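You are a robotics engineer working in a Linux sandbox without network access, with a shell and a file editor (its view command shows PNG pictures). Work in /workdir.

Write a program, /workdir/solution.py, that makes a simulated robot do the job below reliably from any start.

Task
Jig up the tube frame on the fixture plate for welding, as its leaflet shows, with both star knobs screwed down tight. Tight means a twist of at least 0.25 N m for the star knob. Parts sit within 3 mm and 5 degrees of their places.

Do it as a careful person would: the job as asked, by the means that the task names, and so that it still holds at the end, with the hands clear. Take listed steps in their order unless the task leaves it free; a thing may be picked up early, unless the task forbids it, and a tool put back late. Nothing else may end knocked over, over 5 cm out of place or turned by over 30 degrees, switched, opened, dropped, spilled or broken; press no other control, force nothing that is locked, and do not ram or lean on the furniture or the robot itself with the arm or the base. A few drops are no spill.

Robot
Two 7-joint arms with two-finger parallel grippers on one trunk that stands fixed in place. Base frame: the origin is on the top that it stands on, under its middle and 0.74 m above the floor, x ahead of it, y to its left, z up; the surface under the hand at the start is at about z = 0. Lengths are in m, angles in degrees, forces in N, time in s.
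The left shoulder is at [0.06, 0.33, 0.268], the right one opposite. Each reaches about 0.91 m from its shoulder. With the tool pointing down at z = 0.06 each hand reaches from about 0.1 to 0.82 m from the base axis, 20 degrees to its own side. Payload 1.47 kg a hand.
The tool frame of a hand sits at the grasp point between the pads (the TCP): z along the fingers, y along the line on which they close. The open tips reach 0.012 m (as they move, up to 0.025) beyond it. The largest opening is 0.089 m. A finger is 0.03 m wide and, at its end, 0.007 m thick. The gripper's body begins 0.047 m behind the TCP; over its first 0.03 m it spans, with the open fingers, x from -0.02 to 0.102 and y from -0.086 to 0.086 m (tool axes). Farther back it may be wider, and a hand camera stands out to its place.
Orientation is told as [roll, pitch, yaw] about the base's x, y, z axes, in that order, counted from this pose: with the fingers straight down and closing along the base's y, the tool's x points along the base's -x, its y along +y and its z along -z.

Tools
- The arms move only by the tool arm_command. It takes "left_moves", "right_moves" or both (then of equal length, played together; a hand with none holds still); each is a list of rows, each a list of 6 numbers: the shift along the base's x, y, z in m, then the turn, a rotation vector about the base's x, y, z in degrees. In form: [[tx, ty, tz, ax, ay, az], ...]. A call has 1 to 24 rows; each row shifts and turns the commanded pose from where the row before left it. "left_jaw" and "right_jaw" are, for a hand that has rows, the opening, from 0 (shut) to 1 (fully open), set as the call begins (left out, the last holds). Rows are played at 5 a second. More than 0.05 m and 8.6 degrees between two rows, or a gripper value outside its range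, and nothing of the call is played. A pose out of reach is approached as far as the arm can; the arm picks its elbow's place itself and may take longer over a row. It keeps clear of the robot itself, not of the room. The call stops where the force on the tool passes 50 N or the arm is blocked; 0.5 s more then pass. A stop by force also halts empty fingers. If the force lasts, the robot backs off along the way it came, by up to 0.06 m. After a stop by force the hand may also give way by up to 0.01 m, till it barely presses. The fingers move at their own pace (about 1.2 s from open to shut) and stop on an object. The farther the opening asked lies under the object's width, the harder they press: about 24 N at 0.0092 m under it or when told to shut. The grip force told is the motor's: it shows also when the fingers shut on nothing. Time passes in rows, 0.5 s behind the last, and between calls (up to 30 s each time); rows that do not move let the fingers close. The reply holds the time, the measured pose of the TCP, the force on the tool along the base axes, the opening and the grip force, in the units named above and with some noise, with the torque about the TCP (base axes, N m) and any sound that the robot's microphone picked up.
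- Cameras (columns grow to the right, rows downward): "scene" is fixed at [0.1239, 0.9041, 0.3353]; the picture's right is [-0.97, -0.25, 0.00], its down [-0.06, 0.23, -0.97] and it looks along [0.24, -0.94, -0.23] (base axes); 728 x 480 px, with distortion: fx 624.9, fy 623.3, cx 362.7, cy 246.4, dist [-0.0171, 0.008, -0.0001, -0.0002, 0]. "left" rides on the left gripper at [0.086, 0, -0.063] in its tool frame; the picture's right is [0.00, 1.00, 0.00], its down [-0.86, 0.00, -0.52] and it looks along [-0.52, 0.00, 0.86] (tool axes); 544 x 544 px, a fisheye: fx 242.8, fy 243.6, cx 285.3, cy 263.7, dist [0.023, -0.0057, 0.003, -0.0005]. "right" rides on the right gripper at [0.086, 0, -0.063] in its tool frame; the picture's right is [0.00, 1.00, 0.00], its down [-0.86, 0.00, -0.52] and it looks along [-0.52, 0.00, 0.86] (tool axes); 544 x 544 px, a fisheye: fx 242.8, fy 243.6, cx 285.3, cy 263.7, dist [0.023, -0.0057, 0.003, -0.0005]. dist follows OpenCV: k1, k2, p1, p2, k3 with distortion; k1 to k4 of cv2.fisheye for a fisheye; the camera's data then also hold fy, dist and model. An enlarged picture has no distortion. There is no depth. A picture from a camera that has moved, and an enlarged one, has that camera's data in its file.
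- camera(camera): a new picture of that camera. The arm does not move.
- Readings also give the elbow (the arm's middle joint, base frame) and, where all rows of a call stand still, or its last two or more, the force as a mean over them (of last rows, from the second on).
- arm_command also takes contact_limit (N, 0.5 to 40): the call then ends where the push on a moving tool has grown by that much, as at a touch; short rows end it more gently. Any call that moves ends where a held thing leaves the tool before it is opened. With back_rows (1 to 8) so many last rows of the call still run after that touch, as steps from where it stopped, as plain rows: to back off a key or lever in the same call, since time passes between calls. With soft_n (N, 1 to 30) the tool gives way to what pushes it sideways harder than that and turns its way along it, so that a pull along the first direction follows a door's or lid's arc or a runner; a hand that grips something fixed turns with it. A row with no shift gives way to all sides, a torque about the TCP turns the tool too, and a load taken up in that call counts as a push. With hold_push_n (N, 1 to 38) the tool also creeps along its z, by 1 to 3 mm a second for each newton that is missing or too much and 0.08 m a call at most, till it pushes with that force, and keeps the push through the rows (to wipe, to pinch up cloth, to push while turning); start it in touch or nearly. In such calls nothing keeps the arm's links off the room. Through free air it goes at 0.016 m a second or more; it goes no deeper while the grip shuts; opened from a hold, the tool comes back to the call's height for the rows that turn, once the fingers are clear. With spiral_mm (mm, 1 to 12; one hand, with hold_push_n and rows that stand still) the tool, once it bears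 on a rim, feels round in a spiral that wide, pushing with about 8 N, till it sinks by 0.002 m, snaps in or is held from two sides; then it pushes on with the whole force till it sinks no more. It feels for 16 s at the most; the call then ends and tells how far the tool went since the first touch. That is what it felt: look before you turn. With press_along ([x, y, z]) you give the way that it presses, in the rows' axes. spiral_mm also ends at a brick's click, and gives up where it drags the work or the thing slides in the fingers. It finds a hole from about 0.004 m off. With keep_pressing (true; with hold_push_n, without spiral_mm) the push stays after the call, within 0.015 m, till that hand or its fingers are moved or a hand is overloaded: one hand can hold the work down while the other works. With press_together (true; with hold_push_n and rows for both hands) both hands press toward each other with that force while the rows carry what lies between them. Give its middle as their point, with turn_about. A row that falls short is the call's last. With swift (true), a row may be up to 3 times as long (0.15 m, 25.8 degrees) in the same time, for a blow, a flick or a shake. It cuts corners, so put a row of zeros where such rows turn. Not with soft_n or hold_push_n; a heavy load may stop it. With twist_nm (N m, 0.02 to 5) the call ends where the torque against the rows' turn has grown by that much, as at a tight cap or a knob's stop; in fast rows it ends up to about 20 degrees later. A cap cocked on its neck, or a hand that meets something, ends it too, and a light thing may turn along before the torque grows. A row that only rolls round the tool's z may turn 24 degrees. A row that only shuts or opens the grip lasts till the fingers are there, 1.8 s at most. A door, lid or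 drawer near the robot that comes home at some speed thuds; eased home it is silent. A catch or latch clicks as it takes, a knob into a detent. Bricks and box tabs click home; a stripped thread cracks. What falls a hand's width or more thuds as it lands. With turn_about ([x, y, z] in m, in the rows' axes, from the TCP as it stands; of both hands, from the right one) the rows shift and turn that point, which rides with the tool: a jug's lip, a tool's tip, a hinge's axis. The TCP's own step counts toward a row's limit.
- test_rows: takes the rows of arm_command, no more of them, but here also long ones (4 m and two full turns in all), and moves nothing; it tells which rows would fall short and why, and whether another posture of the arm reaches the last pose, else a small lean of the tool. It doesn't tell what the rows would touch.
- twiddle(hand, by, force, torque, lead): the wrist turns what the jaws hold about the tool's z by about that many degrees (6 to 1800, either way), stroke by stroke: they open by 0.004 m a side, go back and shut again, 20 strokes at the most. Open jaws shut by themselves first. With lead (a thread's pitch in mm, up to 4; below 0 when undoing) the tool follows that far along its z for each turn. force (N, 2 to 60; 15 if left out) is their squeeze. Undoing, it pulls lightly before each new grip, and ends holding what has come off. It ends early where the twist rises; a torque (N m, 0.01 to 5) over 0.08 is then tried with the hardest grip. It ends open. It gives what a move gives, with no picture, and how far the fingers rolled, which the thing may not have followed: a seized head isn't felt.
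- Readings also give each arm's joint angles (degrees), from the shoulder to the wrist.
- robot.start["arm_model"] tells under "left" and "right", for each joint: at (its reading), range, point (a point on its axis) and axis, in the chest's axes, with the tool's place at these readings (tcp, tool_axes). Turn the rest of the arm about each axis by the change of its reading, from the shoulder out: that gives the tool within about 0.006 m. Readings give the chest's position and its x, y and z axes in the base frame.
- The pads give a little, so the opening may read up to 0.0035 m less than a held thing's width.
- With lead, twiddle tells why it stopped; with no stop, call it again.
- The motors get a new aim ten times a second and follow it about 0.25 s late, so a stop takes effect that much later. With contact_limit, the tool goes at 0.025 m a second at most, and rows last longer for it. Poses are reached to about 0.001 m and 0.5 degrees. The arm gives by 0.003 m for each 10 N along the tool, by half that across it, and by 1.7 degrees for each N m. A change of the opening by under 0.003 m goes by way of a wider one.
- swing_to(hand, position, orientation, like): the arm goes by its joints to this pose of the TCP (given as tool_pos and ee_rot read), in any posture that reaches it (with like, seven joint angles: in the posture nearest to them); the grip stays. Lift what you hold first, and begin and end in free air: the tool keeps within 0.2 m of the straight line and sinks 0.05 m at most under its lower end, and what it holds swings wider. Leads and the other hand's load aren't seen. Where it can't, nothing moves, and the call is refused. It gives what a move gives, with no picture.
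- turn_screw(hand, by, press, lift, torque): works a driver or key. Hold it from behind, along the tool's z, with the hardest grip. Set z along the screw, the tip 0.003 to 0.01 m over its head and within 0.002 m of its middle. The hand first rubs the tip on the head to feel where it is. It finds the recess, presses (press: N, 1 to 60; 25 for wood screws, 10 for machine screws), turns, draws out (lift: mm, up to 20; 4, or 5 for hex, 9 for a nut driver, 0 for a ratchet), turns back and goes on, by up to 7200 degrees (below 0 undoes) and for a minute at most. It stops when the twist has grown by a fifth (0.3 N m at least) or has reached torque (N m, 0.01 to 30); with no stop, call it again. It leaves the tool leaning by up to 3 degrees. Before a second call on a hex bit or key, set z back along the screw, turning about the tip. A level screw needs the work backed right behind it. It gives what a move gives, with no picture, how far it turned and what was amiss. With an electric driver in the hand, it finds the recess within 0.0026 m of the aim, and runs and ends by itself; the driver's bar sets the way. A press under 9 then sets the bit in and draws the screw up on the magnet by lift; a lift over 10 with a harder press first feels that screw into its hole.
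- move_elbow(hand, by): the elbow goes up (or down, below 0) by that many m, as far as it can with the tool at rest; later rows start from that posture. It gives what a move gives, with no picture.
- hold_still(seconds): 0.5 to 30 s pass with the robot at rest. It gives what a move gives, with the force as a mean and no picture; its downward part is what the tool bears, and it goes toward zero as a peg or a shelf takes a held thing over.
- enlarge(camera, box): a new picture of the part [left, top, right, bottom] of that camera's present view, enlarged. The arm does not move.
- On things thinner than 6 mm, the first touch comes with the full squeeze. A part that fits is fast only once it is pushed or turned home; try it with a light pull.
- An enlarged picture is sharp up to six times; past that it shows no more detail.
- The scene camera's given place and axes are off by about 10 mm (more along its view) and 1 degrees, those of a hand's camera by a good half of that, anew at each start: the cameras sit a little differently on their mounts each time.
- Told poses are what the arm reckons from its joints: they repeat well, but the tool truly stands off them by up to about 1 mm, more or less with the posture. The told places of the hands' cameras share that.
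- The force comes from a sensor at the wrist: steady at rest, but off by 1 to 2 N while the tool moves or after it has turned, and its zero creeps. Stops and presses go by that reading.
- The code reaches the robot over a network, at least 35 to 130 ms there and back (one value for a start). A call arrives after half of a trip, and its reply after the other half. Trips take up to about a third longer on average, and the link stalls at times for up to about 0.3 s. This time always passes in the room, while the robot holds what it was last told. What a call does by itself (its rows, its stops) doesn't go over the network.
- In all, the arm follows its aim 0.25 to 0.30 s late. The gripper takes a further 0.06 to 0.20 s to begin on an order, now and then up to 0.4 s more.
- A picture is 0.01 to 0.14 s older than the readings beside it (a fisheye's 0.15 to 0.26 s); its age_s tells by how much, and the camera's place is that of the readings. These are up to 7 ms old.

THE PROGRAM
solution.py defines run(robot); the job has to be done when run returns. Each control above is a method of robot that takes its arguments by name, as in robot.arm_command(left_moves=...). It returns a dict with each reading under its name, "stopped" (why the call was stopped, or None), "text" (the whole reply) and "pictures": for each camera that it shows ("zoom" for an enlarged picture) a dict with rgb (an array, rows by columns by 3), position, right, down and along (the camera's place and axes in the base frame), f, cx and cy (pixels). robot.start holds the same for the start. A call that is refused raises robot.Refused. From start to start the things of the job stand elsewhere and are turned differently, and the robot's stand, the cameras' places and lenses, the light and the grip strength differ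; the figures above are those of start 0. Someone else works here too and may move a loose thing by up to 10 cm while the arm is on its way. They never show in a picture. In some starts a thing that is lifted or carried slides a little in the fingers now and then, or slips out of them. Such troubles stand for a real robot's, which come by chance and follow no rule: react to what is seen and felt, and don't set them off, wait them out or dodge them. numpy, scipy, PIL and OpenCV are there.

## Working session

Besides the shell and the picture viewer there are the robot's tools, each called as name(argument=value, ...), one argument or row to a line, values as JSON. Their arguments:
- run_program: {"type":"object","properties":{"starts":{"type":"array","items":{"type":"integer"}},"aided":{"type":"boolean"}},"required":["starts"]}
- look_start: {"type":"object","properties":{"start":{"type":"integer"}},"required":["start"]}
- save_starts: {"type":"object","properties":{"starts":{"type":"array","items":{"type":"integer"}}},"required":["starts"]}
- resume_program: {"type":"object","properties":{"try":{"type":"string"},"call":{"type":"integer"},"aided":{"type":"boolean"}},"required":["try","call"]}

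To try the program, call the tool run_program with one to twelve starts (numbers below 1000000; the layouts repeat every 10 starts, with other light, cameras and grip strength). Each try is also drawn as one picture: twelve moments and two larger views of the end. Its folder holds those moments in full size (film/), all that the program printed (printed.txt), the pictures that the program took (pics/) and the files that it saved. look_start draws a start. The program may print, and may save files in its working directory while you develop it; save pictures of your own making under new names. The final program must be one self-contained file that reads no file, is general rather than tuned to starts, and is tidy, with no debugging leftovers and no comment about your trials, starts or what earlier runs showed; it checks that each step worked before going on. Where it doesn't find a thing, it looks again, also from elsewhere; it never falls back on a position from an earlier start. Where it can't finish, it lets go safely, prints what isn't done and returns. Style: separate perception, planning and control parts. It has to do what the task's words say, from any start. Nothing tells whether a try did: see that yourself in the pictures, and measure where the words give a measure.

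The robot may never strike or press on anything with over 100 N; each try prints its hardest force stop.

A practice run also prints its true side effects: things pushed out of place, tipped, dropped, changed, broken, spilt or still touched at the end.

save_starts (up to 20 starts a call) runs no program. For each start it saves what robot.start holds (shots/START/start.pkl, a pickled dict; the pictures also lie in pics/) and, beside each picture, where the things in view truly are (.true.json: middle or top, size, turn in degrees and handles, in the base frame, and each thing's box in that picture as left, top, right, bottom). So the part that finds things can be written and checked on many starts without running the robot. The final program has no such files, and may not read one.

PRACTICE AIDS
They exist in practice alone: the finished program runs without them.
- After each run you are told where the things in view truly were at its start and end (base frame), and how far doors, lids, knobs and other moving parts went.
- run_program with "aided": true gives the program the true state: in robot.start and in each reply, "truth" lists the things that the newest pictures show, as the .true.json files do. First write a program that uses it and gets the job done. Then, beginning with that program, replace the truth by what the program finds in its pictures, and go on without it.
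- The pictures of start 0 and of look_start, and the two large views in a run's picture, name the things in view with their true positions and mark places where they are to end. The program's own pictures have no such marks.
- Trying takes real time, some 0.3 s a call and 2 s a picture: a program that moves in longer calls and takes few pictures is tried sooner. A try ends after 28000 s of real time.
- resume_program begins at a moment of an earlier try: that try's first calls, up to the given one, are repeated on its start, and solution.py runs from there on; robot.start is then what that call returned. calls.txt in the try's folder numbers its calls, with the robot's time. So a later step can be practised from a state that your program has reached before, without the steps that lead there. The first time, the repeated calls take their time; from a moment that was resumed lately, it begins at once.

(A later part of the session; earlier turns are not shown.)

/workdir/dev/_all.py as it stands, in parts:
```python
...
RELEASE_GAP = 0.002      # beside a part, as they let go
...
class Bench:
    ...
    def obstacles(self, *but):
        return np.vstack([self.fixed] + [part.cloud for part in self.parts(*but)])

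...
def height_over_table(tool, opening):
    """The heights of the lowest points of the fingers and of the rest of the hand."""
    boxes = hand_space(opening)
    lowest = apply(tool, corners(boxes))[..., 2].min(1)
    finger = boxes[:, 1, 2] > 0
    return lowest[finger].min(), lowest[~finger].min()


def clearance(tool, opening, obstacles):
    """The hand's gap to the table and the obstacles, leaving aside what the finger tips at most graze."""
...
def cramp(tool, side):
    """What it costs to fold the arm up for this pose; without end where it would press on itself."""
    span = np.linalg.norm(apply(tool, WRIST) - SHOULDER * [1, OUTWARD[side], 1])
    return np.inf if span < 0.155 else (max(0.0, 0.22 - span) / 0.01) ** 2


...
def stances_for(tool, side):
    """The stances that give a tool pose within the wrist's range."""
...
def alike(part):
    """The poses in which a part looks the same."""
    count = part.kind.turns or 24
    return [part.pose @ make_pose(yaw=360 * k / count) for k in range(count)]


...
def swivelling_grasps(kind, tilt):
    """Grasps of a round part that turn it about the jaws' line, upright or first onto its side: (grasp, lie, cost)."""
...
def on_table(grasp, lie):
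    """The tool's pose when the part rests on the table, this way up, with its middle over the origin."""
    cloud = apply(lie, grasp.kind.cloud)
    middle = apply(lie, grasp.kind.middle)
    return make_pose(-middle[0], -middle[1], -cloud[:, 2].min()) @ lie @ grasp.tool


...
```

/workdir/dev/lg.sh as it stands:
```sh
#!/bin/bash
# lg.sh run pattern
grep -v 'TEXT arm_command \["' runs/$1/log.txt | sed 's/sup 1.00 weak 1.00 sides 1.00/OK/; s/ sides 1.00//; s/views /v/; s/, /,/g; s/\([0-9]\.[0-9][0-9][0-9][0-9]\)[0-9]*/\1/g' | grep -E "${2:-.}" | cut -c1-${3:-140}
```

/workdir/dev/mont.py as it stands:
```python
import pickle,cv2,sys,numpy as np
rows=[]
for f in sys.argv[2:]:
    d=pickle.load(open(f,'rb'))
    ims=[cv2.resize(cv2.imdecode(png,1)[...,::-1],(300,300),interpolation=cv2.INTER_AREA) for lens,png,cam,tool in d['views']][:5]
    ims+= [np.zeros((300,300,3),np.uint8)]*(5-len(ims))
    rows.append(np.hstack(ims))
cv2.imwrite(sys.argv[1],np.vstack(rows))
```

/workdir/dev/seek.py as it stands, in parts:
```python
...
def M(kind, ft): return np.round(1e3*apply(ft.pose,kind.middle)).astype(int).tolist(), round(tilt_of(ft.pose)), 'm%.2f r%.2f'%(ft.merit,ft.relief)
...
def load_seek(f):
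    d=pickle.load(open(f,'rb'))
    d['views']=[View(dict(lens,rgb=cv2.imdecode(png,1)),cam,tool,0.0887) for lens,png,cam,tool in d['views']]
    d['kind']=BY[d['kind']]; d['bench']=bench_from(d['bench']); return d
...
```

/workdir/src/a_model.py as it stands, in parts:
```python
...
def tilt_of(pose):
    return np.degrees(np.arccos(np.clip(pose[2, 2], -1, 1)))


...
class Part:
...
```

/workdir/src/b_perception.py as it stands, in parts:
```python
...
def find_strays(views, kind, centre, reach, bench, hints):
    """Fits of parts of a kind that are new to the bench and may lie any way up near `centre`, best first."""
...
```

View /tmp/m.png

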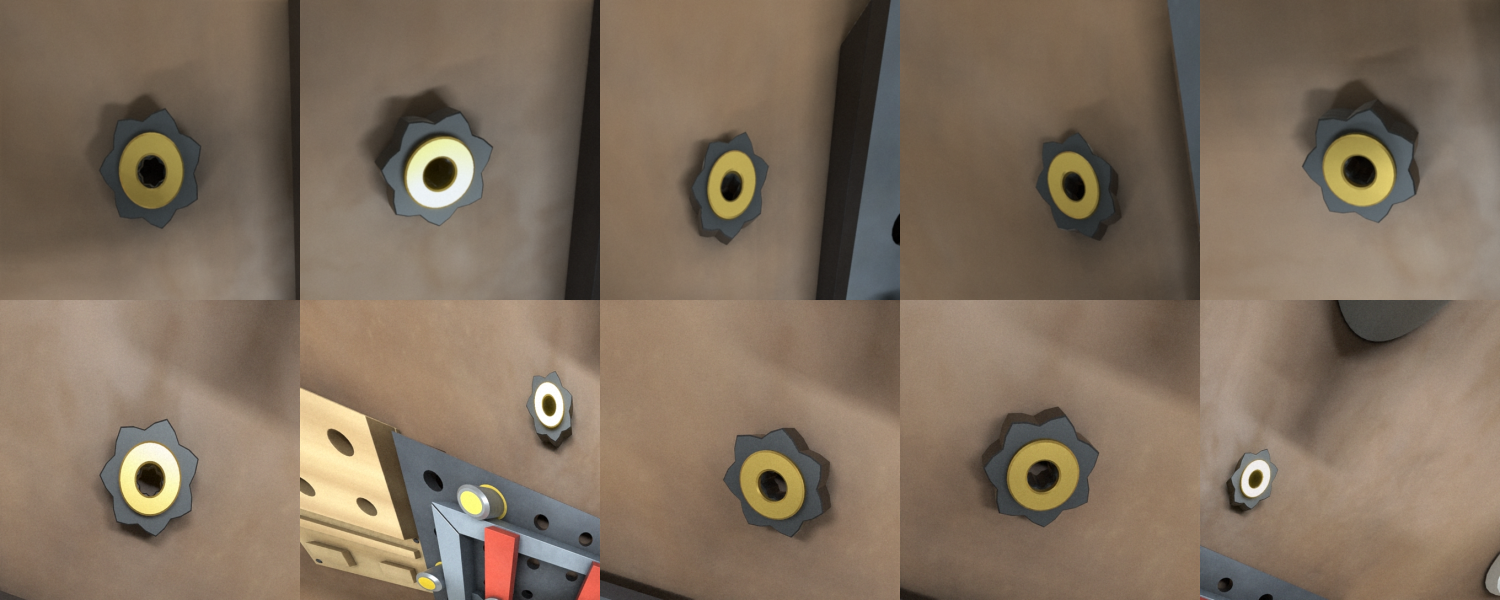

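```bash
cd /workdir && cat src/c_planning.py
```

```text
# ======================================================================================
# Planning
# ======================================================================================

YAW_RANGE = {"left": (-50, 300), "right": (-300, 50)}
OUTWARD = {"left": 1, "right": -1}
ROBOT_POSTS = ((0.06, 0.33), (0.06, -0.33), (-0.01, 0.0))  # both arms' feet and the trunk
POST_RADIUS = 0.063
SHOULDER = np.array([0.06, 0.33, 0.268])  # the left one
WRIST = (0.0, 0.0, -0.247)                # in the tool's frame
FINGER_GAP = 0.003       # beside a part, as the fingers come down
LEAST_GAP = 0.0018       # the same where room is short
RELEASE_GAP = 0.002      # beside a part, as they let go
GUSSET_SETBACK = 0.017   # a gusset is set down this far short of its corner, which has no room for a finger
TRAVEL_HEIGHT = 0.103    # of the lowest point of the hand and its load
KIT_REACH = 0.47         # to either side of the plate; what lies farther belongs to other kits
MOST_LEAN = 62           # of the hand, from straight down


def misplacement(place, pose):
    """How far a pose is from a place: in metres, and in degrees of turn or tilt."""
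    offset = inverse(place.pose) @ pose
    turn = abs(wrap(yaw_of(offset), 360 / place.kind.turns)) if place.kind.turns in (1, 2) else 0
    return np.linalg.norm(offset[:3, 3]), max(turn, tilt_of(offset))


def sits_at(place, pose, tolerance):
    distance, angle = misplacement(place, pose)
    return distance < tolerance and angle < (4 if place.kind.turns else 8)


def tolerance_for(kind, tries):
    """How far off a part may sit; the long tubes must leave room for the short ones, and patience has its end."""
    return min((0.0012 if kind is LONG_TUBE else 0.0019) + 0.00015 * tries, 0.0028)


def before_corner(gusset, place):
    """Whether a gusset lies so that a push brings it home."""
    offset = inverse(place.pose) @ gusset.pose
    x, y, z = offset[:3, 3]
    return abs(x) < 0.007 and -GUSSET_SETBACK - 0.012 < y < 0.003 and abs(z) < 0.003 and misplacement(place, gusset.pose)[1] < 15


def on_stud(knob, place):
    x, y, z = (inverse(place.pose) @ knob.pose)[:3, 3]
    return np.hypot(x, y) < 0.0025 and z < KNOB.entry + 0.003 and tilt_of(knob.pose) < 10


def from_feet(points):
    """How far points are from the nearer arm's foot, seen from above."""
    return np.hypot(points[..., 0] - SHOULDER[0], np.abs(points[..., 1]) - SHOULDER[1])


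class Bench:
    """What is known of the table: the plate, what stands fixed, and where each part is."""

    def __init__(self, plate):
        self.plate = plate
        self.places = [Part(place.kind, plate @ place.pose) for place in leaflet_places()]
        self.studs = [(plate @ make_pose(*stud), STUD_BOX) for stud in STUDS]
        self.fixed = np.zeros((0, 3))
        self.leaflet_feet = np.array([[1.0, 0.0]])
        self.seated = {}     # place: the part there, as seen
        self.loose = []
        self.last_seen = {}  # kind: where to begin the search for a part that is lacking
        self.tolerance = tolerance_for(PIN, 0)

    def map_fixed_things(self, leaflet_feet):
        """Points on the plate and its studs, the racks, the robot's posts, the leaning leaflets and behind them."""
        studs = [cover(circle(radius) + stud, z) for stud in STUDS
                 for radius, z in ((0.0081, 0.005), (0.005, 0.015), (0.005, 0.03), (0.005, STUD_HEIGHT))]
        clouds = [apply(self.plate, np.vstack([cover(PLATE_OUTLINE, 0, 0.005), *studs]))]
        for kinds, along, across, z in RACK_BOARDS:
            racked = [part.pose[:2, 3] for part in self.loose if part.kind in kinds
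                      and abs(part.pose[2, 3] - part.kind.height - RACK_FLOORS[part.kind]) < 0.004]
            if len(racked) > 1:
                middle, size, turn = cv2.minAreaRect(np.float32(racked) * 1000)
                outline = rectangle(max(size) / 1000 + 2 * along, min(size) / 1000 + 2 * across)
                board = make_pose(*np.divide(middle, 1000), yaw=turn + 90 * (size[0] < size[1]))
                clouds.append(apply(board, cover(outline, z, 0.005)))
        back = leaflet_feet[:, 0].max()
        for z in np.arange(0.003, 0.26, 0.008):
            clouds += [np.c_[circle(POST_RADIUS, 48) + post, np.full(48, z)] for post in ROBOT_POSTS]
            clouds.append(np.c_[np.minimum(leaflet_feet[:, 0] + 0.72 * z, back), leaflet_feet[:, 1],
                                np.full(len(leaflet_feet), z)])
        self.fixed, self.leaflet_feet = np.vstack(clouds), leaflet_feet

    def parts(self, *but):
        return [part for part in [*self.seated.values(), *self.loose] if part not in but]

    def obstacles(self, *but):
        return np.vstack([self.fixed] + [part.cloud for part in self.parts(*but)])

    def loose_near(self, points, distance):
        tree = cKDTree(points[:, :2])
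        return [part for part in self.loose if tree.query(part.cloud[:, :2])[0].min() < distance]

    def screens(self, above=0.0):
        """The boxes of the studs, and of the parts that rise above a height."""
        return self.studs + [part.screen for part in self.parts() if part.cloud[:, 2].max() > above]

    def lacks(self, kind):
        return sum(place.kind is kind for place in self.places) > sum(part.kind is kind for part in self.parts())

    def uppermost(self, part):
        """The top of the pile that a part lies under, or else the part itself."""
        cloud = part.cloud
        below = cKDTree(cloud[:, :2])
        for other in self.parts(part):
            over = other.cloud[below.query(other.cloud[:, :2])[0] < 0.002]
            if len(over) and over[:, 2].min() > cloud[cKDTree(over[:, :2]).query(cloud[:, :2])[0] < 0.004, 2].mean():
                return self.uppermost(other) if other.middle[2] > part.middle[2] else other
        return part

    def known_edges(self):
        return [(PLATE_EDGES, self.plate)] + [(part.kind.edges_at(part.pose), part.pose) for part in self.parts()]

    def side_of(self, point):
        return "left" if point[1] > self.plate[1, 3] else "right"

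    def sides_for(self, point):
        """The arms that may work at a point: the nearer one first, unless it would have to fold up."""
        sides = sorted(OUTWARD, key=lambda side: side != self.side_of(point))
        if abs(point[1]) < 0.23 and from_feet(point) < 0.2:
            return sides[::-1]
        return sides if abs(point[1]) < 0.3 else sides[:1]

    def is_taken(self, points):
        """Which points lie within a known thing, or beyond the kit's share of the table."""
        x, y, _ = np.moveaxis(points, -1, 0)
        taken = (np.abs(y - self.plate[1, 3]) > KIT_REACH) | (x > np.interp(y, *self.leaflet_feet.T[::-1]) + 0.006)
        for post in ROBOT_POSTS:
            taken |= np.hypot(x - post[0], y - post[1]) < POST_RADIUS + 0.025
        for pose, (low, high) in [(self.plate, PLATE_BOX), *self.screens()]:
            local = apply(inverse(pose), points)
            taken |= np.all((local > low + 0.001) & (local < high - 0.001), axis=-1)
        return taken

    def is_new(self, part):
        """Whether a finding has room where it is, and is none of the known parts."""
        return (self.is_taken(apply(part.pose, part.kind.core)).mean() < 0.3
                and not any(other.kind is part.kind and other.holds(part.middle) for other in self.parts()))

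    def bears(self, part):
        """Whether a finding rests on the table or on a known thing."""
        cloud, obstacles = part.cloud, self.obstacles()
        near = obstacles[np.linalg.norm(obstacles - part.middle, axis=1) < part.kind.span + 0.01]
        return cloud[:, 2].min() > -0.005 and (cloud[:, 2].min() < 0.006 or cKDTree(near).query(cloud)[0].min() < 0.007)

    def open_places(self, kind):
        return [place for place in self.places if place.kind is kind and place not in self.seated]

    def note(self, part):
        """File a part that was seen; a knob is seated only once it has been found tight."""
        part = part.right_way_up()
        for place in self.open_places(part.kind):
            if part.kind is not KNOB and sits_at(place, part.pose, self.tolerance):
                self.seated[place] = part
                return
        self.loose.append(part)

    def forget(self, part):
        self.loose = [other for other in self.loose if other is not part]
        self.seated = {place: other for place, other in self.seated.items() if other is not part}

    def lose(self, part):
        self.forget(part)
        self.last_seen[part.kind] = part.middle

    def next_place(self):
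        return next((place for place in self.places if place not in self.seated), None)

    def target_for(self, place):
        """Where to set a part down: a gusset short of its corner, a tube midway between its neighbours' mitres."""
        if place.kind is GUSSET:
            return Part(GUSSET, place.pose @ make_pose(y=-GUSSET_SETBACK))
        shift = 0.0
        for end, (other, part) in itertools.product((-1, 1), self.seated.items()):
            mitre = [end * (place.kind.radius - 0.01), 0, 0]
            if place.kind in TUBES and other.kind in TUBES and other.holds(apply(place.pose, mitre)):
                x, y, _ = apply(inverse(place.pose) @ part.pose @ inverse(other.pose) @ place.pose, mitre) - mitre
                shift += (x + end * y) / 2
        return Part(place.kind, place.pose @ make_pose(x=np.clip(shift, -0.001, 0.001)))

    def part_for(self, place):
        """The loose part to take next: one on the way to this place, else what lies on top or nearest."""
        def rank(part):
            begun = before_corner if part.kind is GUSSET else on_stud
            claims = [other for other in self.open_places(part.kind) if part.kind in (GUSSET, KNOB) and begun(part, other)]
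            nearness = np.linalg.norm(part.middle[:2] - self.plate[:2, 3]) - 10 * part.cloud[:, 2].max()
            return place not in claims, len(claims), nearness
        return min((part for part in self.loose if part.kind is place.kind), key=rank, default=None)


# ---- room for the hand


def hand_space(opening):
    return np.vstack([hand_boxes(opening), CAMERA_AND_WRIST])


def height_over_table(tool, opening):
    """The heights of the lowest points of the fingers and of the rest of the hand."""
    boxes = hand_space(opening)
    lowest = apply(tool, corners(boxes))[..., 2].min(1)
    finger = boxes[:, 1, 2] > 0
    return lowest[finger].min(), lowest[~finger].min()


def clearance(tool, opening, obstacles):
    """The hand's gap to the table and the obstacles, leaving aside what the finger tips at most graze."""
    tips, rest = height_over_table(tool, opening)
    gap = min(0.02, rest, tips if tips < -0.001 else 1)
    local = apply(inverse(tool), obstacles[obstacles[:, 2] > min(tips + 0.001, rest - 0.01)])
    local = local[np.all((local > [-0.08, -0.115, -0.35]) & (local < [0.125, 0.115, 0.045]), axis=1)]
    for low, high in hand_space(opening):
        beyond = np.maximum(low - local, local - high)
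        gap = (np.linalg.norm(np.maximum(beyond, 0), axis=1) + np.minimum(beyond.max(1), 0)).min(initial=gap)
    return gap


def crowding(tool, opening, obstacles):
    """What it costs to have the hand here; without end where it does not fit."""
    gap = clearance(tool, opening, obstacles)
    return np.inf if gap < -0.0011 else (max(0.0, 0.008 - gap) / 0.001) ** 2


def cramp(tool, side):
    """What it costs to fold the arm up for this pose; without end where it would press on itself."""
    span = np.linalg.norm(apply(tool, WRIST) - SHOULDER * [1, OUTWARD[side], 1])
    return np.inf if span < 0.155 else (max(0.0, 0.22 - span) / 0.01) ** 2


def opening_for(width, tool, obstacles):
    """An opening that shares the room beside a part between both faces of the fingers."""
    room = FINGER_GAP + clearance(tool, width + 2 * FINGER_GAP, obstacles)
    return width + 2 * np.clip(room / 2, LEAST_GAP, FINGER_GAP)


def stances_for(tool, side):
    """The stances that give a tool pose within the wrist's range."""
    low, high = YAW_RANGE[side]
    if tilt_of(tool @ FINGERS_DOWN) > MOST_LEAN or abs(tool[2, 1]) > 0.72:
        return []
    stance = stance_of(tool, (low + high) / 2)
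    return [stance] if low <= stance[5] <= high else []


# ---- grasps and transfers


@dataclass
class Grasp:
    """A hold on a part: the tool's pose in the part's frame, and the width between the pads."""
    kind: Kind
    tool: np.ndarray
    width: float

    @property
    def load(self):
        """The part's points in the tool's frame."""
        return apply(inverse(self.tool), self.kind.cloud)

    def depth(self, stance):
        """How far the hand must back off from this stance for its finger tips to be clear of the part."""
        way = (backed(stance, 1.0) - stance)[:3] @ tool_pose(stance)[:3, :3]
        tips = np.array([[x, 0, finger_reach(self.width)] for x in (-0.0155, 0.0155)])
        return (self.load[np.abs(self.load[:, 0]) < 0.04] @ way).max() - (tips @ way).min()


@dataclass
class Transfer:
    grasp: Grasp
    take: np.ndarray
    put: np.ndarray


def alike(part):
    """The poses in which a part looks the same."""
    count = part.kind.turns or 24
    return [part.pose @ make_pose(yaw=360 * k / count) for k in range(count)]


def grasp_at(kind, tips, width):
    """The grasp with the finger tips at a pose whose z points back along the hand."""
    centred = make_pose(y=kind.outline[:, 1].max() - kind.width / 2)
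    return Grasp(kind, centred @ tips @ make_pose(z=finger_reach(width)) @ FINGERS_DOWN, width)


def plain_grasps(kind, farthest=0.05):
    """Grasps from above a part, each with what it costs in steadiness."""
    shifts = [shift for shift in (0, 0.018, 0.036, 0.05, 0.065, 0.08) if shift <= min(farthest, kind.radius - 0.03)] or [0]
    leans = (0, 12, -12, 24, -24, 36, -36) if kind.is_long else (0,)
    for shift, lean, turn in itertools.product({*shifts, *np.negative(shifts)}, leans, (0, 180) if kind.turns % 2 else (0,)):
        depth = kind.grip_depth - 0.0155 * abs(np.sin(np.radians(lean)))
        tips = make_pose(shift, 0, -depth, pitch=lean, yaw=turn)
        yield grasp_at(kind, tips, kind.width), 200 * abs(shift) + 0.8 * abs(lean)


def swivelling_grasps(kind, tilt):
    """Grasps of a round part that turn it about the jaws' line, upright or first onto its side: (grasp, lie, cost)."""
    pitches = (0, 90, -90) if tilt > 100 else (0,)
    for lean, pitch, deep, across, turn in itertools.product(range(-180, 180, 10), pitches, (0.007, 0.004),
                                                             (0, 0.005, -0.005, 0.01, -0.01), (0, 180) if kind.turns else (0,)):
        if abs(wrap(lean + pitch)) <= MOST_LEAN:
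            tips = make_pose(z=-kind.height / 2, pitch=lean) @ make_pose(across, 0, -deep, yaw=turn)
            cost = 0.6 * abs(pitch) + 600 * abs(across) - 1000 * deep + 0.007 * wrap(lean + pitch) ** 2
            yield grasp_at(kind, tips, kind.width), make_pose(pitch=pitch), cost


def toppling_grasps(kind):
    """Grasps of a flat part on edge, which is then leant over until it falls flat: (grasp, lie, cost)."""
    roll = max(42, np.degrees(np.arctan2(kind.height, kind.width)) + 9)
    shifts = (0, 0.02, -0.02, 0.04, -0.04, 0.06, -0.06) if kind.is_long else (0,)
    spins = range(0, 360 if kind.turns else 1, 180 if kind.is_long else 15)
    for shift, spin, bite, turn, way in itertools.product(shifts, spins, (0.0095, 0.0065), (0, 180), (1, -1)):
        edge = make_pose(shift, 0, -kind.height / 2, roll=90, yaw=spin)
        local = apply(inverse(edge), kind.cloud)
        top = local[np.abs(local[:, 0]) < 0.012, 2].max()
        grasp = grasp_at(kind, edge @ make_pose(z=top - bite, yaw=turn), kind.height)
        yield grasp, tool_pose([0, 0, 0, way * roll, 0, 0]) @ inverse(grasp.tool), 300 * abs(shift) - 2000 * bite


def takes(part, grasp, obstacles, side, shunned):
    """The stances in which a grasp can be had on a part, each with its cost."""
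    for pose in alike(part):
        tool = pose @ grasp.tool
        tries = sum(np.linalg.norm(tool[:3, 3] - other[:3, 3]) < 0.006
                    and np.all(np.abs(np.sum(tool * other, 0)[1:3]) > 0.97) for other in shunned)
        for stance in stances_for(tool, side):
            cost = cramp(tool, side) + crowding(tool, grasp.width + 2 * FINGER_GAP, obstacles) if tries < 2 else np.inf
            slant = abs(stance[3]) + (0 if part.kind.is_long else 0.007 * stance[4] ** 2)
            if cost < np.inf:
                yield cost + 25 * tries + slant, stance


def plan_transfers(part, place, obstacles, side, yaw, shunned):
    """Ways to move a part straight to its place, best first."""
    kind, options = part.kind, []
    for grasp, cost in plain_grasps(kind):
        puts = [(crowding(pose @ grasp.tool, kind.width + 2 * RELEASE_GAP - 0.001, obstacles), stance)
                for pose in alike(place) for stance in stances_for(pose @ grasp.tool, side)]
        for (take_cost, take), (put_cost, put) in itertools.product(takes(part, grasp, obstacles, side, shunned), puts):
            turning = 0.02 * (abs(take[5] - yaw) + abs(put[5] - take[5]))
            if kind is KNOB:  # leave the wrist room to start the thread
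                turning += 0.2 * (YAW_RANGE[side][1] - put[5])
            options.append((cost + take_cost + put_cost + turning, Transfer(grasp, take, put)))
    return [transfer for cost, transfer in sorted(options, key=lambda option: option[0]) if cost < np.inf]


def on_table(grasp, lie):
    """The tool's pose when the part rests on the table, this way up, with its middle over the origin."""
    cloud = apply(lie, grasp.kind.cloud)
    middle = apply(lie, grasp.kind.middle)
    return make_pose(-middle[0], -middle[1], -cloud[:, 2].min()) @ lie @ grasp.tool


def free_puts(grasp, lie, start, plate, obstacles, side):
    """Stances that set a held part on a free spot of the table, this way up: the nearest for each turn of the hand."""
    tool, options = on_table(grasp, lie), []
    footprint = apply(tool, grasp.load)[::4]
    taken = cKDTree(obstacles[:, :2])
    spots = np.array(list(itertools.product(np.arange(0.12, 0.52, 0.02), plate[1, 3] + np.arange(-0.3, 0.31, 0.02))))
    spots = spots[(OUTWARD[side] * spots[:, 1] > -0.08) & (from_feet(spots) > 0.22)]
    spots = spots[np.argsort(np.linalg.norm(spots - start[:2], axis=1))]
    low, high = YAW_RANGE[side]
    for yaw in range(low + 20, high, 30):
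        turn = make_pose(yaw=yaw - yaw_of(tool @ FINGERS_DOWN))
        gaps = taken.query(spots[:, None] + apply(turn, footprint)[:, :2], distance_upper_bound=0.04)[0].min(1)
        for spot in spots[gaps > 0.028]:
            pose = make_pose(*spot) @ turn @ tool
            wrist_aside = abs(apply(pose, [0, 0, -0.15])[1] - plate[1, 3])
            if wrist_aside < 0.34 and not cramp(pose, side) and clearance(pose, grasp.width + 2 * RELEASE_GAP, obstacles[obstacles[:, 2] > 0]) > 0.004:
                options.append((100 * np.linalg.norm(spot - start[:2]) + 0.1 * abs(yaw - start[5]), stance_of(pose, yaw)))
                break
    return [stance for _, stance in sorted(options, key=lambda option: option[0])]


def plan_set_asides(part, plate, obstacles, side, yaw, shunned):
    """Ways to set a part that lies awkwardly on a free spot, more nearly upright; best first."""
    kind, options = part.kind, []
    ways = [(grasp, np.eye(4), cost) for grasp, cost in plain_grasps(kind, kind.radius)]
    ways += swivelling_grasps(kind, tilt_of(part.pose)) if kind.shank else toppling_grasps(kind)
    for grasp, lie, cost in ways:
        tips, rest = height_over_table(on_table(grasp, lie), grasp.width + 2 * RELEASE_GAP)
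        if tips > -0.001 and rest > 0.005:
            cost += 1000 * max(0.0, 0.015 - rest)
            options += [(cost + take_cost + 0.02 * abs(take[5] - yaw), grasp, lie, take)
                        for take_cost, take in takes(part, grasp, obstacles, side, shunned)]
    tried = []
    for _, grasp, lie, take in sorted(options, key=lambda option: option[0]):
        turn = np.r_[take[3:], stance_of(lie @ grasp.tool, 0)[3:5]]
        if len(tried) < 12 and all(np.abs(turn - other).max() > 8 for other in tried):
            tried.append(turn)
            yield from (Transfer(grasp, take, put) for put in free_puts(grasp, lie, take, plate, obstacles, side))


def plan_drags(part, plate, obstacles, side, yaw, earlier):
    """Ways to drag a part into more room under shut fingers, best first: (first stance, last stance)."""
    cloud = part.cloud
    central = cloud[np.linalg.norm(cloud[:, :2] - part.middle[:2], axis=1) < 0.008]
    top = np.r_[part.middle[:2], central[:, 2].max() + finger_reach(0)]
    beside = obstacles[obstacles[:, 2] > cloud[:, 2].min() + 0.003]
    walls, options = cKDTree(beside[:, :2]), []

    def room(shift):
        """The share of the part that touches something, and a measure of the room around it."""
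        gaps = np.minimum(walls.query(cloud[:, :2] + shift)[0], 0.025)
        return np.mean(gaps < 0.003), gaps.min() + gaps.mean()

    touching, first_room = room(0)
    for way in circle(1, 48):
        repeats = sum(np.linalg.norm(first[:2] - top[:2]) < 0.01 and np.dot(last[:2] - first[:2], way) > 0
                      for first, last in earlier)
        gains = [(0.0, 0.0)]
        for length in np.arange(0.004, 0.12, 0.004):
            (x, y), (touches, new_room) = top[:2] + way * length, room(way * length)
            astray = x < min(top[0], 0.12) or abs(y - plate[1, 3]) > max(abs(top[1] - plate[1, 3]), 0.34)
            if astray or touches > 1.2 * touching + 0.2 / np.sqrt(len(cloud)):
                break
            gains.append((new_room - first_room - 0.1 * length, length))
        gain, length = max(gains)
        options += [(0.02 * repeats - gain, np.r_[way * length, 0, 0, 0, 0])] * bool(gain > 0.003)
    low, high = YAW_RANGE[side]
    for _, shift in sorted(options, key=lambda option: option[0]):
        stances = [np.r_[top, 0, 0, turn] for turn in range(low + 5, high, 15)]
        ways = [[tool_pose(along) for along in np.linspace(stance, stance + shift, 8)] for stance in stances]
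        costs = [sum(cramp(tool, side) + crowding(tool, 0, obstacles) for tool in way) + 0.02 * abs(stance[5] - yaw)
                 for stance, way in zip(stances, ways)]
        yield from ((stances[k], stances[k] + shift) for k in np.argsort(costs)[:3] if costs[k] < np.inf)


def plan_gusset_push(gusset, place, obstacles, side, yaw):
    """Ways to push a gusset home with shut fingers, best first: (first stance, last stance)."""
    behind, options = GUSSET.outline[:, 1].min() - 0.007, []
    for across, turn in itertools.product((-0.009, -0.006, 0.006, 0.009), (0, 180)):
        z = finger_reach(0) - GUSSET.grip_depth + 0.001
        level = make_pose(*gusset.pose[:3, 3], yaw=yaw_of(gusset.pose))
        first = level @ make_pose(across, behind - 0.003, z, yaw=turn) @ FINGERS_DOWN
        last = place.pose @ make_pose(across, behind + 0.0012, z, yaw=turn) @ FINGERS_DOWN
        options += [(crowding(first, 0, obstacles) + 0.02 * abs(stance[5] - yaw), stance, stance_of(last, stance[5]))
                    for stance in stances_for(first, side)]
    return [option[1:] for option in sorted(options, key=lambda option: option[0]) if option[0] < np.inf]


# ---- ways through the air


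def descent(goal, place):
    """Stances that lower a part to its goal in short legs; a tube clears the pins' tops, then slides down along them."""
    legs = [raised(goal, place.kind.entry + height) for height in (0.009, 0.0065, 0.004, 0.0015)]
    if place.kind in TUBES:
        inward = np.r_[place.pose[:3, 1] * 0.0004, 0, 0, 0]
        return ([leg + 2 * inward for leg in [*legs, raised(goal, 0.0235)]]
                + [raised(goal, height) - inward for height in (0.0225, 0.017, -0.001)])
    return legs + [raised(goal, -0.001)]


def aloft(stance, points=HAND_CORNERS):
    """The stance at travelling height, for these points of the hand and its load."""
    return raised(stance, TRAVEL_HEIGHT - apply(tool_pose(stance), points)[:, 2].min())


def route(start, end):
    """The way of an empty hand: up to travelling height, across, and down."""
    return [aloft(stance) for stance in (start, end) if stance[2] < aloft(stance)[2] - 0.003] + [end]


def carrying_route(grasp, start, end, bench):
    """The way of a loaded hand; it turns where the hand and the part have room to swing."""
    points = np.vstack([HAND_CORNERS, grasp.load[::5]])
    height = max(aloft(stance, points)[2] for stance in np.linspace(start, end, 7))
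    first, last = (raised(stance, height - stance[2]) for stance in (start, end))
    halfway, centre = (first[:3] + last[:3]) / 2, np.r_[bench.plate[:2, 3], height]
    turns = ([np.r_[halfway, first[3:]]], [np.r_[halfway, last[3:]]], [np.r_[centre, first[3:]], np.r_[centre, last[3:]]])
    tall = cKDTree(bench.fixed[bench.fixed[:, 2] > TRAVEL_HEIGHT - 0.02])

    def room(way):
        stances = np.vstack([np.linspace(a, b, 10) for a, b in zip(way, way[1:])])
        return min(0.015, tall.query([apply(tool_pose(stance), points) for stance in stances], distance_upper_bound=0.02)[0].min())

    return max(([first, *turn, last] for turn in turns), key=room) + [end]


# ---- places to look from


def calibration_stances(plate, side):
    """Stances whose cameras see the whole plate from different sides and slants."""
    stances = []
    for pitch, yaw in ((25, 0), (0, 90), (25, 90), (0, 180)):
        offset = make_pose(yaw=OUTWARD[side] * yaw)[:3, 0] * (0.045 - 0.0015 * pitch)
        stances.append(np.r_[plate[:3, 3] + offset + [0, 0, 0.16], 0, pitch, OUTWARD[side] * yaw])
    return stances


def survey_stances(plate, side):
    """Stances that look over the table on one side of the plate."""
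    x, y = plate[:2, 3]
    return [np.array([x + dx, y + OUTWARD[side] * dy, 0.2, 0, 0, 0])
            for dx, dy in ((-0.03, 0.17), (0.14, 0.17), (0.14, 0.32), (0.0, 0.34))]


def viewing_stances(eye, obstacles, side, yaw):
    """Stances with room around them that put the hand's camera at a point, the least turn first."""
    low, high = YAW_RANGE[side]
    for turn in sorted([yaw, *range(low + 5, high, 45)], key=lambda turn: abs(turn - yaw)):
        stance = np.r_[eye - apply(tool_pose([0, 0, 0, 0, 0, turn]), CAMERA_PLACE), 0, 0, turn]
        if stance[0] > 0.1 and from_feet(stance) > 0.18 and clearance(tool_pose(stance), FULL_OPENING, obstacles) > 0.015:
            yield stance


def eye_over(spot, height):
    """A place for the camera over a spot, or as near it as the arms' feet allow."""
    eye = np.r_[spot[:2], height]
    while from_feet(eye) < 0.125:
        eye[0] += 0.005
    return eye


def eyes_around(spot, radius, height):
    return [eye_over(spot[:2] + offset, height) for offset in circle(radius, 8)[1::2]]


def close_eyes(point):
    return [eye_over(point, 0.2), *eyes_around(point, 0.065, 0.2)]


def search_spots(plate, last_seen):
    """The spot where a part was last, then spots all over the kit's part of the table, the nearest first."""
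    spots = [np.r_[x, plate[1, 3] + y, 0.03] for x in (0.19, 0.43) for y in (-0.32, -0.11, 0.11, 0.32)]
    return [last_seen, *sorted(spots, key=lambda spot: np.linalg.norm(spot - last_seen))]


def rest_stance(plate, side):
    return np.array([0.36, plate[1, 3] + OUTWARD[side] * 0.4, 0.28, 0, 0, 0])
```

```bash
cd /workdir && cat dev/common.py; cat > /tmp/k1.py <<'EOF'
import sys
exec(open('/workdir/dev/seek.py').read().split("if __name__")[0])
d=load_seek('runs/021_start32/seek_0930.pkl'); b=d['bench']; kind=d['kind']
fits=find_strays(d['views'],kind,d['spot'],0.02,b,[d['hint']])
part=Part(kind,fits[0].pose); print(M(kind,fits[0]), part.pose[:3,2].round(2))
obs=b.obstacles()
for side in ('left','right'):
  for grasp,lie,cost in swivelling_grasps(kind,tilt_of(part.pose)):
    tips, rest = height_over_table(on_table(grasp, lie), grasp.width + 2 * RELEASE_GAP)
    if tips > -0.001 and rest > 0.005:
        for pose in alike(part):
            tool=pose@grasp.tool
            for st in stances_for(tool,side):
                if abs(st[3])<20: print(side, np.round(np.r_[st[:3]*1e3,st[3:]]), 'cramp %.1f'%cramp(tool,side), 'clear %.4f'%clearance(tool,grasp.width+0.006,obs), round(tips,4), round(rest,4))
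EOF
OMP_NUM_THREADS=1 python3 /tmp/k1.py | head -50; python3 dev/mont.py /tmp/m.png runs/021_start32/seek_0930.pkl runs/021_start32/seek_0996.pkl
```

```text
import sys, json, pickle, glob, time, os
src=''.join(open(f).read() for f in sorted(glob.glob('/workdir/src/[a-y]_*.py')))
exec(compile(src,'/workdir/dev/_all.py','exec'))
open('/workdir/dev/_all.py','w').write(src)
def loadpic(f):
    d=json.load(open(f[:-4]+'.json')); d={k:(np.array(v) if isinstance(v,list) else v) for k,v in d.items()}
    d['rgb']=cv2.imread(f)[:,:,::-1].copy(); return d
def mount_of(s,h):
    d=pickle.load(open(f'/workdir/shots/{s%10}/start.pkl','rb'))
    return inverse(tool_pose(np.r_[d[h+'_tool_pos'],d[h+'_ee_rot']]))@camera_pose(d['pictures'][h])
def mkview(p,mount,err=np.eye(4),opening=0.0887):
    c=camera_pose(p); return View(p,c@err,c@inverse(mount),opening)
def draw(view,items,scale=2):
    im=cv2.resize(view.image[:,:,::-1].clip(0,255).astype(np.uint8),None,fx=scale,fy=scale,interpolation=cv2.INTER_CUBIC)
    for edges,pose,col in items:
        pts,_,_,_=measure_edges(view,edges,pose,2)
        if len(pts):
            for u in view.project(apply(pose,pts["point"])):
                cv2.circle(im,tuple(np.rint(((u+0.5)*scale-0.5)*8).astype(int).tolist()),8,col,-1,cv2.LINE_AA,3)
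    return im
def P(pose):
    return np.round(pose[:3,3]*1e3,2).tolist(), round(float(yaw_of(pose)),2), round(float(tilt_of(pose)),2)
def F(ft): return (*P(ft.pose),'sup %.2f weak %.2f sides %.2f views %d'%(ft.support,ft.weakest,ft.sides,ft.views))
def runviews(run):
    st=pickle.load(open(sorted(glob.glob(f'/workdir/runs/{run}/state_*.pkl'))[0],'rb'))
    def V(name,side=None,op=0.0887):
        side=side or name.split('_')[1]; frame,yaw,mount,err,lens=st['arms'][side]
        p=loadpic(f'/workdir/runs/{run}/pics/{name}.png'); c=inverse(frame)@camera_pose(p); return View(p,c@err,c@inverse(mount),op)
    return st,V
def grid(ims,n,f='/workdir/dev/a.png',sz=None):
    if sz: ims=[cv2.resize(i,(sz,sz),interpolation=cv2.INTER_AREA) for i in ims]
    while len(ims)%n: ims.append(ims[0]*0)
    cv2.imwrite(f,np.vstack([np.hstack(ims[i:i+n]) for i in range(0,len(ims),n)]))
BY={k.name:k for k in KINDS}
def load_drop(f):
    d=pickle.load(open(f,'rb')); vs=[]
    for lens,png,cam,tool in d['views']:
        vs.append(View(dict(lens,rgb=cv2.imdecode(png,1)),cam,tool,0.0887))
    d['views']=vs; d['kind']=BY[d['kind']]
    for k in ('loose','placed'): d[k]=[Part(BY[n],p) for n,p in d[k]]
    return d
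def bgr(v): return v.image[:,:,::-1].clip(0,255).astype(np.uint8).copy()
([121, -44, 20], 89, 'm1.11 r0.42') [-0.48  0.88  0.02]
left [113. -27.  24.   3.  59. 121.] cramp 0.9 clear -0.0187 0.001 0.0175
left [111. -25.  20.   3.  59. 121.] cramp 0.8 clear -0.0189 0.0035 0.02
left [113. -27.  30.   3.  59. 121.] cramp 1.7 clear -0.0185 0.0011 0.0176
left [112. -24.  26.   3.  59. 121.] cramp 1.5 clear -0.0187 0.0036 0.0201
left [110. -22.  21.   3.  59. 121.] cramp 1.2 clear -0.0189 0.0061 0.0226
left [114. -29.  30.  -2. -39. 300.] cramp 0.0 clear -0.0171 -0.0003 0.0277
left [112. -26.  27.  -2. -39. 300.] cramp 0.0 clear -0.0174 0.0035 0.0316
left [113. -27.  32.  -2. -39. 300.] cramp 0.0 clear -0.0171 0.0016 0.0297
left [111. -24.  29.  -2. -39. 300.] cramp 0.0 clear -0.0174 0.0055 0.0335
left [115. -31.  32.  -2. -29. 299.] cramp 0.0 clear -0.0149 -0.0004 0.0104
left [113. -27.  30.  -2. -29. 299.] cramp 0.0 clear -0.0152 0.0039 0.0147
left [114. -29.  35.  -2. -29. 299.] cramp 0.0 clear -0.0149 0.0011 0.0119
left [112. -26.  32.  -2. -29. 299.] cramp 0.0 clear -0.0152 0.0054 0.0162
right [113. -27.  24.  -3. -59. -59.] cramp 0.0 clear -0.0422 0.001 0.0385
right [ 113.  -27.   24.    3.   59. -239.] cramp 0.0 clear -0.0187 0.001 0.0175
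right [111. -25.  20.  -3. -59. -59.] cramp 0.0 clear -0.0465 0.0035 0.041
right [ 111.  -25.   20.    3.   59. -239.] cramp 0.0 clear -0.0189 0.0035 0.02
right [113. -27.  30.  -3. -59. -59.] cramp 0.0 clear -0.0364 0.0011 0.0386
right [ 113.  -27.   30.    3.   59. -239.] cramp 0.0 clear -0.0185 0.0011 0.0176
right [112. -24.  26.  -3. -59. -59.] cramp 0.0 clear -0.0406 0.0036 0.0411
right [ 112.  -24.   26.    3.   59. -239.] cramp 0.0 clear -0.0187 0.0036 0.0201
right [110. -22.  21.  -3. -59. -59.] cramp 0.0 clear -0.0449 0.0061 0.0436
right [ 110.  -22.   21.    3.   59. -239.] cramp 0.0 clear -0.0189 0.0061 0.0226
right [113. -28.  27.  -2. -49. -60.] cramp 0.0 clear -0.0219 0.0002 0.0335
right [112. -25.  23.  -2. -49. -60.] cramp 0.0 clear -0.0257 0.0034 0.0367
right [114. -28.  33.  -2. -49. -60.] cramp 0.0 clear -0.0178 -0.0007 0.0325
right [112. -26.  29.  -2. -49. -60.] cramp 0.0 clear -0.0199 0.0025 0.0358
right [111. -23.  25.  -2. -49. -60.] cramp 0.0 clear -0.0237 0.0057 0.039
right [114. -29.  30.  -2. -39. -60.] cramp 0.0 clear -0.0171 -0.0003 0.0277
right [112. -26.  27.  -2. -39. -60.] cramp 0.0 clear -0.0174 0.0035 0.0316
right [113. -27.  32.  -2. -39. -60.] cramp 0.0 clear -0.0171 0.0016 0.0297
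right [111. -24.  29.  -2. -39. -60.] cramp 0.0 clear -0.0174 0.0055 0.0335
right [115. -31.  32.  -2. -29. -61.] cramp 0.0 clear -0.0149 -0.0004 0.0104
right [113. -27.  30.  -2. -29. -61.] cramp 0.0 clear -0.0152 0.0039 0.0147
right [114. -29.  35.  -2. -29. -61.] cramp 0.0 clear -0.0149 0.0011 0.0119
right [112. -26.  32.  -2. -29. -61.] cramp 0.0 clear -0.0152 0.0054 0.0162
```

View /tmp/m.png

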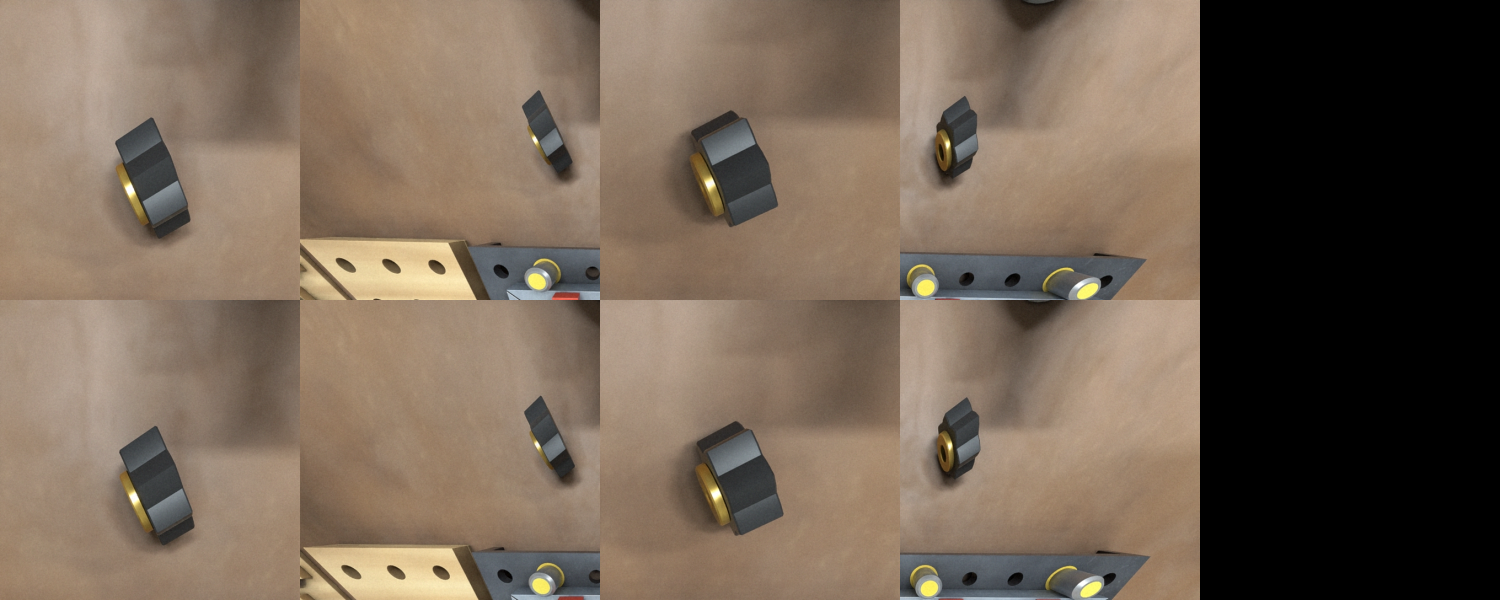

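```bash
cd /workdir && dev/lg.sh 021_start34 "." 200 | grep -v "TEXT arm" | awk '/STEP 16/{f=1} f' | head -70; echo ------; dev/lg.sh 021_start33 "." 170 | grep -v TEXT | grep -B14 -A16 "missed"
```

```text
594 808 STEP 16 star knob 1
594 808   options left 80
596 811   chose left [491.9,143.3,27.6,0.0,-0.0,6.1] [327.4,65.3,99.1,0.0,0.0,282.8] 0
598 816   before grasp ([-0.55,-0.27,0.57],-0.7,0.0) sup 0.92 weak 0.79 v1 0.044 0.015
602 821   down [0.1,-0.0,-0.5,0.1,0.2,0.1] False [-0.2  0.   0. ] j4 127.3
603 823   shut 0.0388 0.0380
608 834   in hand ([1.25,-0.3,-3.66],0.78,0.52) sup 0.92 weak 0.83 v1 1
608 834   local plate [-0.34 -0.07  0.04] sup 0.96 weak 0.96 v0
613 842   lowered [0.3,-0.2,7.7,-0.1,-0.2,-0.2] True [ 0.1 -0.4  0.4]
615 851   started [1.2,0.6,-1.3,0.2,0.2,-299.9] [-2.5  1.5  4.5] [0.23 0.06 0.07]
616 852   pull [1.2,0.6,-1.3,0.2,0.2,-299.9] stopped in row 2 (left hand): the force on the tool changed by as much as was asked; the commanded pose now lies on the row's line,as far along as the tool
618 916 TEXT twiddle ['fingers rolled: 910.0','strokes: 6']
619 976 TEXT twiddle ['fingers rolled: 659.0','strokes: 6','stopped: the twist at the wrist rose to the torque asked for']
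619 976   twiddled [0.3,1.3,0.6,0.3,0.9,-199.3] the twist at the wrist rose to the torque asked for [-0.1   0.03 -0.04]
621 980   twist 0.0388 [0.0,0.2,0.0,0.0,-0.0,-0.6] stopped in row 3 (left hand): the torque grew by the amount asked; the commanded pose is now the measured one [ 0.01  0.05 -0.09]
623 983 STEP 17 star knob 1
623 983   options left 72
624 983   chose left [522.3,314.0,28.7,0.0,0.0,230.1] [327.3,-34.7,99.1,0.0,0.0,282.8] 0
626 988   before grasp ([0.22,-0.65,-0.23],-0.34,0.0) OK v1 0.044 0.015
630 994   down [-0.4,-0.3,0.0,0.2,-0.1,-0.1] False [0. 0. 0.] j4 130.3
631 995   shut 0.04 0.0380
635 1001   in hand ([0.93,-0.33,1.48],-1.13,0.29) sup 0.78 weak 0.69 v1 1
635 1001   local plate [-0.07 -0.29 -0.61] sup 0.94 weak 0.94 v0
640 1008   lowered [0.2,-0.2,9.7,0.1,0.1,0.1] True [-0.1  0.2  0.4]
642 1017   started [0.7,0.8,-1.2,0.1,0.1,-299.6] [-4.1  2.6  3.2] [0.29 0.06 0.06]
643 1018   pull [0.7,0.7,-1.2,0.2,0.2,-299.7] stopped in row 2 (left hand): the force on the tool changed by as much as was asked; the commanded pose now lies on the row's line,as far along as the too
645 1083 TEXT twiddle ['fingers rolled: 950.0','strokes: 6']
646 1142 TEXT twiddle ['fingers rolled: 617.0','strokes: 6','stopped: the twist at the wrist rose to the torque asked for']
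646 1142   twiddled [-0.3,1.1,4.0,-0.3,-0.1,-200.1] the twist at the wrist rose to the torque asked for [-0.09  0.   -0.03]
648 1145   twist 0.0388 [0.0,0.0,0.0,0.0,-0.0,-0.4] stopped in row 3 (left hand): the torque grew by the amount asked; the commanded pose is now the measured one [-0.02  0.1  -0.28]
649 1212 TEXT twiddle ['fingers rolled: -910.0','strokes: 6']
651 1216 MISHAP the star knob did not come tight on its seat
652 1217 STEP 17 star knob 2
678 1244 SEARCH star knob [ 0.328 -0.034  0.08 ] TRUE []
678 1244   strays star knob 4 [([328,-35,84],0,'m1.20 r0.22'),([280,2,60],118,'m0.67 r0.24'),([434,-26,76],108,'m0.71 r0.19')]
693 1284   close TRUE []
693 1284   strays star knob 5 [([328,-35,84],0,'m1.17 r0.20'),([305,-53,75],88,'m0.70 r0.05'),([345,-35,55],69,'m0.53 r0.11')]
693 1284   options right 80
694 1284   chose right [328.5,-35.6,103.2,-0.0,-0.1,22.8] [328.7,-35.4,99.1,0.0,0.0,25.7] 0
696 1297   before grasp ([-0.29,-0.22,-0.37],-0.19,0.02) sup 0.96 weak 0.86 v1 0.044 0.015
700 1302   down [-0.5,0.2,-0.2,-0.2,0.3,0.0] False [ 0.   0.  -0.2] j4 141.8
701 1304   shut 0.0396 0.0380
702 1367 TEXT twiddle ['fingers rolled: 891.0','strokes: 7','stopped: the twist at the wrist rose to the torque asked for']
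702 1367   twiddled [-0.2,0.1,-0.1,0.3,-0.3,-147.2] the twist at the wrist rose to the torque asked for [-0.04 -0.04  0.03]
704 1369   twist 0.0388 [0.1,0.1,-0.1,0.0,0.0,-0.8] stopped in row 3 (right hand): the torque grew by the amount asked; the commanded pose is now the measured one [-0.09 -0.12 -0.26]
718 1381   review stop pin ([0.25,0.12,-0.05],0.0,0.74) sup 0.97 weak 0.88 v2
718 1381   review stop pin ([0.12,-0.3,1.02],-0.0,0.32) sup 0.99 weak 0.94 v1
718 1381   review stop pin ([0.08,0.02,0.05],0.0,1.14) sup 0.81 weak 0.69 v2
718 1381   review stop pin ([-0.26,-0.33,-0.34],-0.0,0.49) sup 0.98 weak 0.92 v3
718 1381   review stop pin ([-0.5,0.22,-0.21],-0.01,1.35) sup 0.82 weak 0.75 v3
718 1381   review stop pin ([0.27,-0.27,-0.35],-0.0,0.47) sup 0.96 weak 0.91 v4
718 1381   review long tube ([-0.21,-0.14,-0.19],-0.13,0.26) sup 0.98 weak 0.93 v4
718 1381   review long tube ([-0.36,0.41,0.1],-0.26,0.8) sup 0.99 weak 0.96 v3
718 1381   review short tube ([0.57,-0.4,-0.56],-1.02,0.7) sup 0.99 weak 0.96 v4
718 1381   review short tube ([0.05,-0.18,-0.26],-0.33,1.16) OK v2
718 1381   review corner gusset ([0.76,0.3,-0.19],-0.31,2.13) sup 0.92 weak 0.60 v0
718 1381   review clamp bar ([-0.67,-0.58,-0.54],-0.1,0.26) sup 0.92 weak 0.82 sides 0.80 v2
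718 1381   review corner gusset ([1.86,-0.05,-0.3],-0.45,1.05) sup 0.95 weak 0.83 sides 0.83 v0
718 1381   review clamp bar ([-0.1,-0.42,-0.46],-0.1,0.79) sup 0.95 weak 0.83 sides 0.80 v3
718 1381   review clamp washer ([1.05,-0.27,-0.19],0.08,0.01) sup 0.00 weak 0.00 sides 0.00 v0
718 1381   review clamp washer ([0.62,0.65,-0.22],0.08,0.01) sup 0.00 weak 0.00 sides 0.00 v0
------
360 502   chose right [440.8,-287.0,26.7,0.0,0.0,-88.0] [328.4,66.2,80.9,0.0,0.0,0.1] 0
362 507   before grasp ([-0.4,-0.09,0.16],-0.02,0.0) OK v1 0.031 0.01
366 512   down [-1.2,0.2,0.2,-0.0,0.0,-0.1] False [0.1 0.2 0. ] j4 147.0
367 513   shut 0.0248 0.025
372 521   in hand ([-0.59,-0.42,0.2],0.16,0.19) sup 0.95 weak 0.83 v1 1
372 521   local plate [ 0.04  0.26 -0.12] sup 0.97 weak 0.97 v0
377 527   lowered [0.2,0.5,0.6,0.1,0.1,-0.1] False [-0.6 -1.  -0.4]
380 530   inspect ([0.1,0.73,0.47],-0.16,0.0) sup 1.00 weak 1.00 sides 0.80 v1
380 530 STEP 13 clamp bar 1
380 530   options right 80
381 530   chose right [495.6,-273.6,27.0,0.0,0.0,-96.7] [328.5,-33.8,80.9,0.0,0.0,-179.9] 0
383 535   before grasp ([-0.35,0.35,0.17],-0.01,0.0) OK v1 0.031 0.01
387 540   down [0.4,-0.3,-0.5,-0.1,0.1,-0.2] False [ 0.  -0.3  0.1] j4 134.4
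388 541   shut 0.0 0.025
389 543 MISHAP the fingers missed the clamp bar
390 544 STEP 13 clamp bar 2
414 562 SEARCH clamp bar [ 0.496 -0.274  0.006] TRUE [([558,-338,6],0)]
414 562   strays clamp bar 4 [([559,-337,6],179,'m1.30 r0.62'),([560,-331,41],154,'m0.67 r0.37'),([557,-375,35],56,'m0.59 r0.27')]
429 586   close TRUE [([558,-338,6],0)]
429 586   strays clamp bar 5 [([559,-337,6],179,'m1.17 r0.60'),([558,-340,21],13,'m0.59 r0.43'),([554,-341,37],22,'m0.63 r0.38')]
441 604   review stop pin ([0.21,0.43,-0.38],0.71,1.01) sup 0.82 weak 0.65 v3
441 604   review stop pin ([0.33,-0.03,-0.79],-0.0,1.53) sup 0.98 weak 0.89 v2
441 604   review stop pin ([-0.09,0.12,0.12],0.74,1.68) sup 0.63 weak 0.52 v1
441 604   review stop pin ([-0.12,-0.49,-0.09],-0.0,0.85) sup 0.98 weak 0.88 v2
441 604   review stop pin ([-0.08,0.47,0.13],-0.01,1.66) sup 0.70 weak 0.57 v3
441 604   review stop pin ([0.3,-0.14,-0.52],-0.0,0.73) sup 0.89 weak 0.78 v4
441 604   review long tube ([0.14,-0.33,-0.39],0.02,1.25) sup 0.96 weak 0.90 v4
441 604   review long tube ([-0.63,-0.11,-0.78],0.02,0.84) sup 0.98 weak 0.93 v2
441 604   review short tube ([0.88,-0.23,-0.37],-1.3,1.87) sup 0.97 weak 0.90 v4
441 604   review short tube ([0.59,-0.61,-1.6],-0.47,1.77) sup 0.98 weak 0.93 v3
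441 604   review corner gusset ([0.85,0.28,-0.3],-0.44,1.56) sup 0.99 weak 0.93 sides 0.83 v3
```

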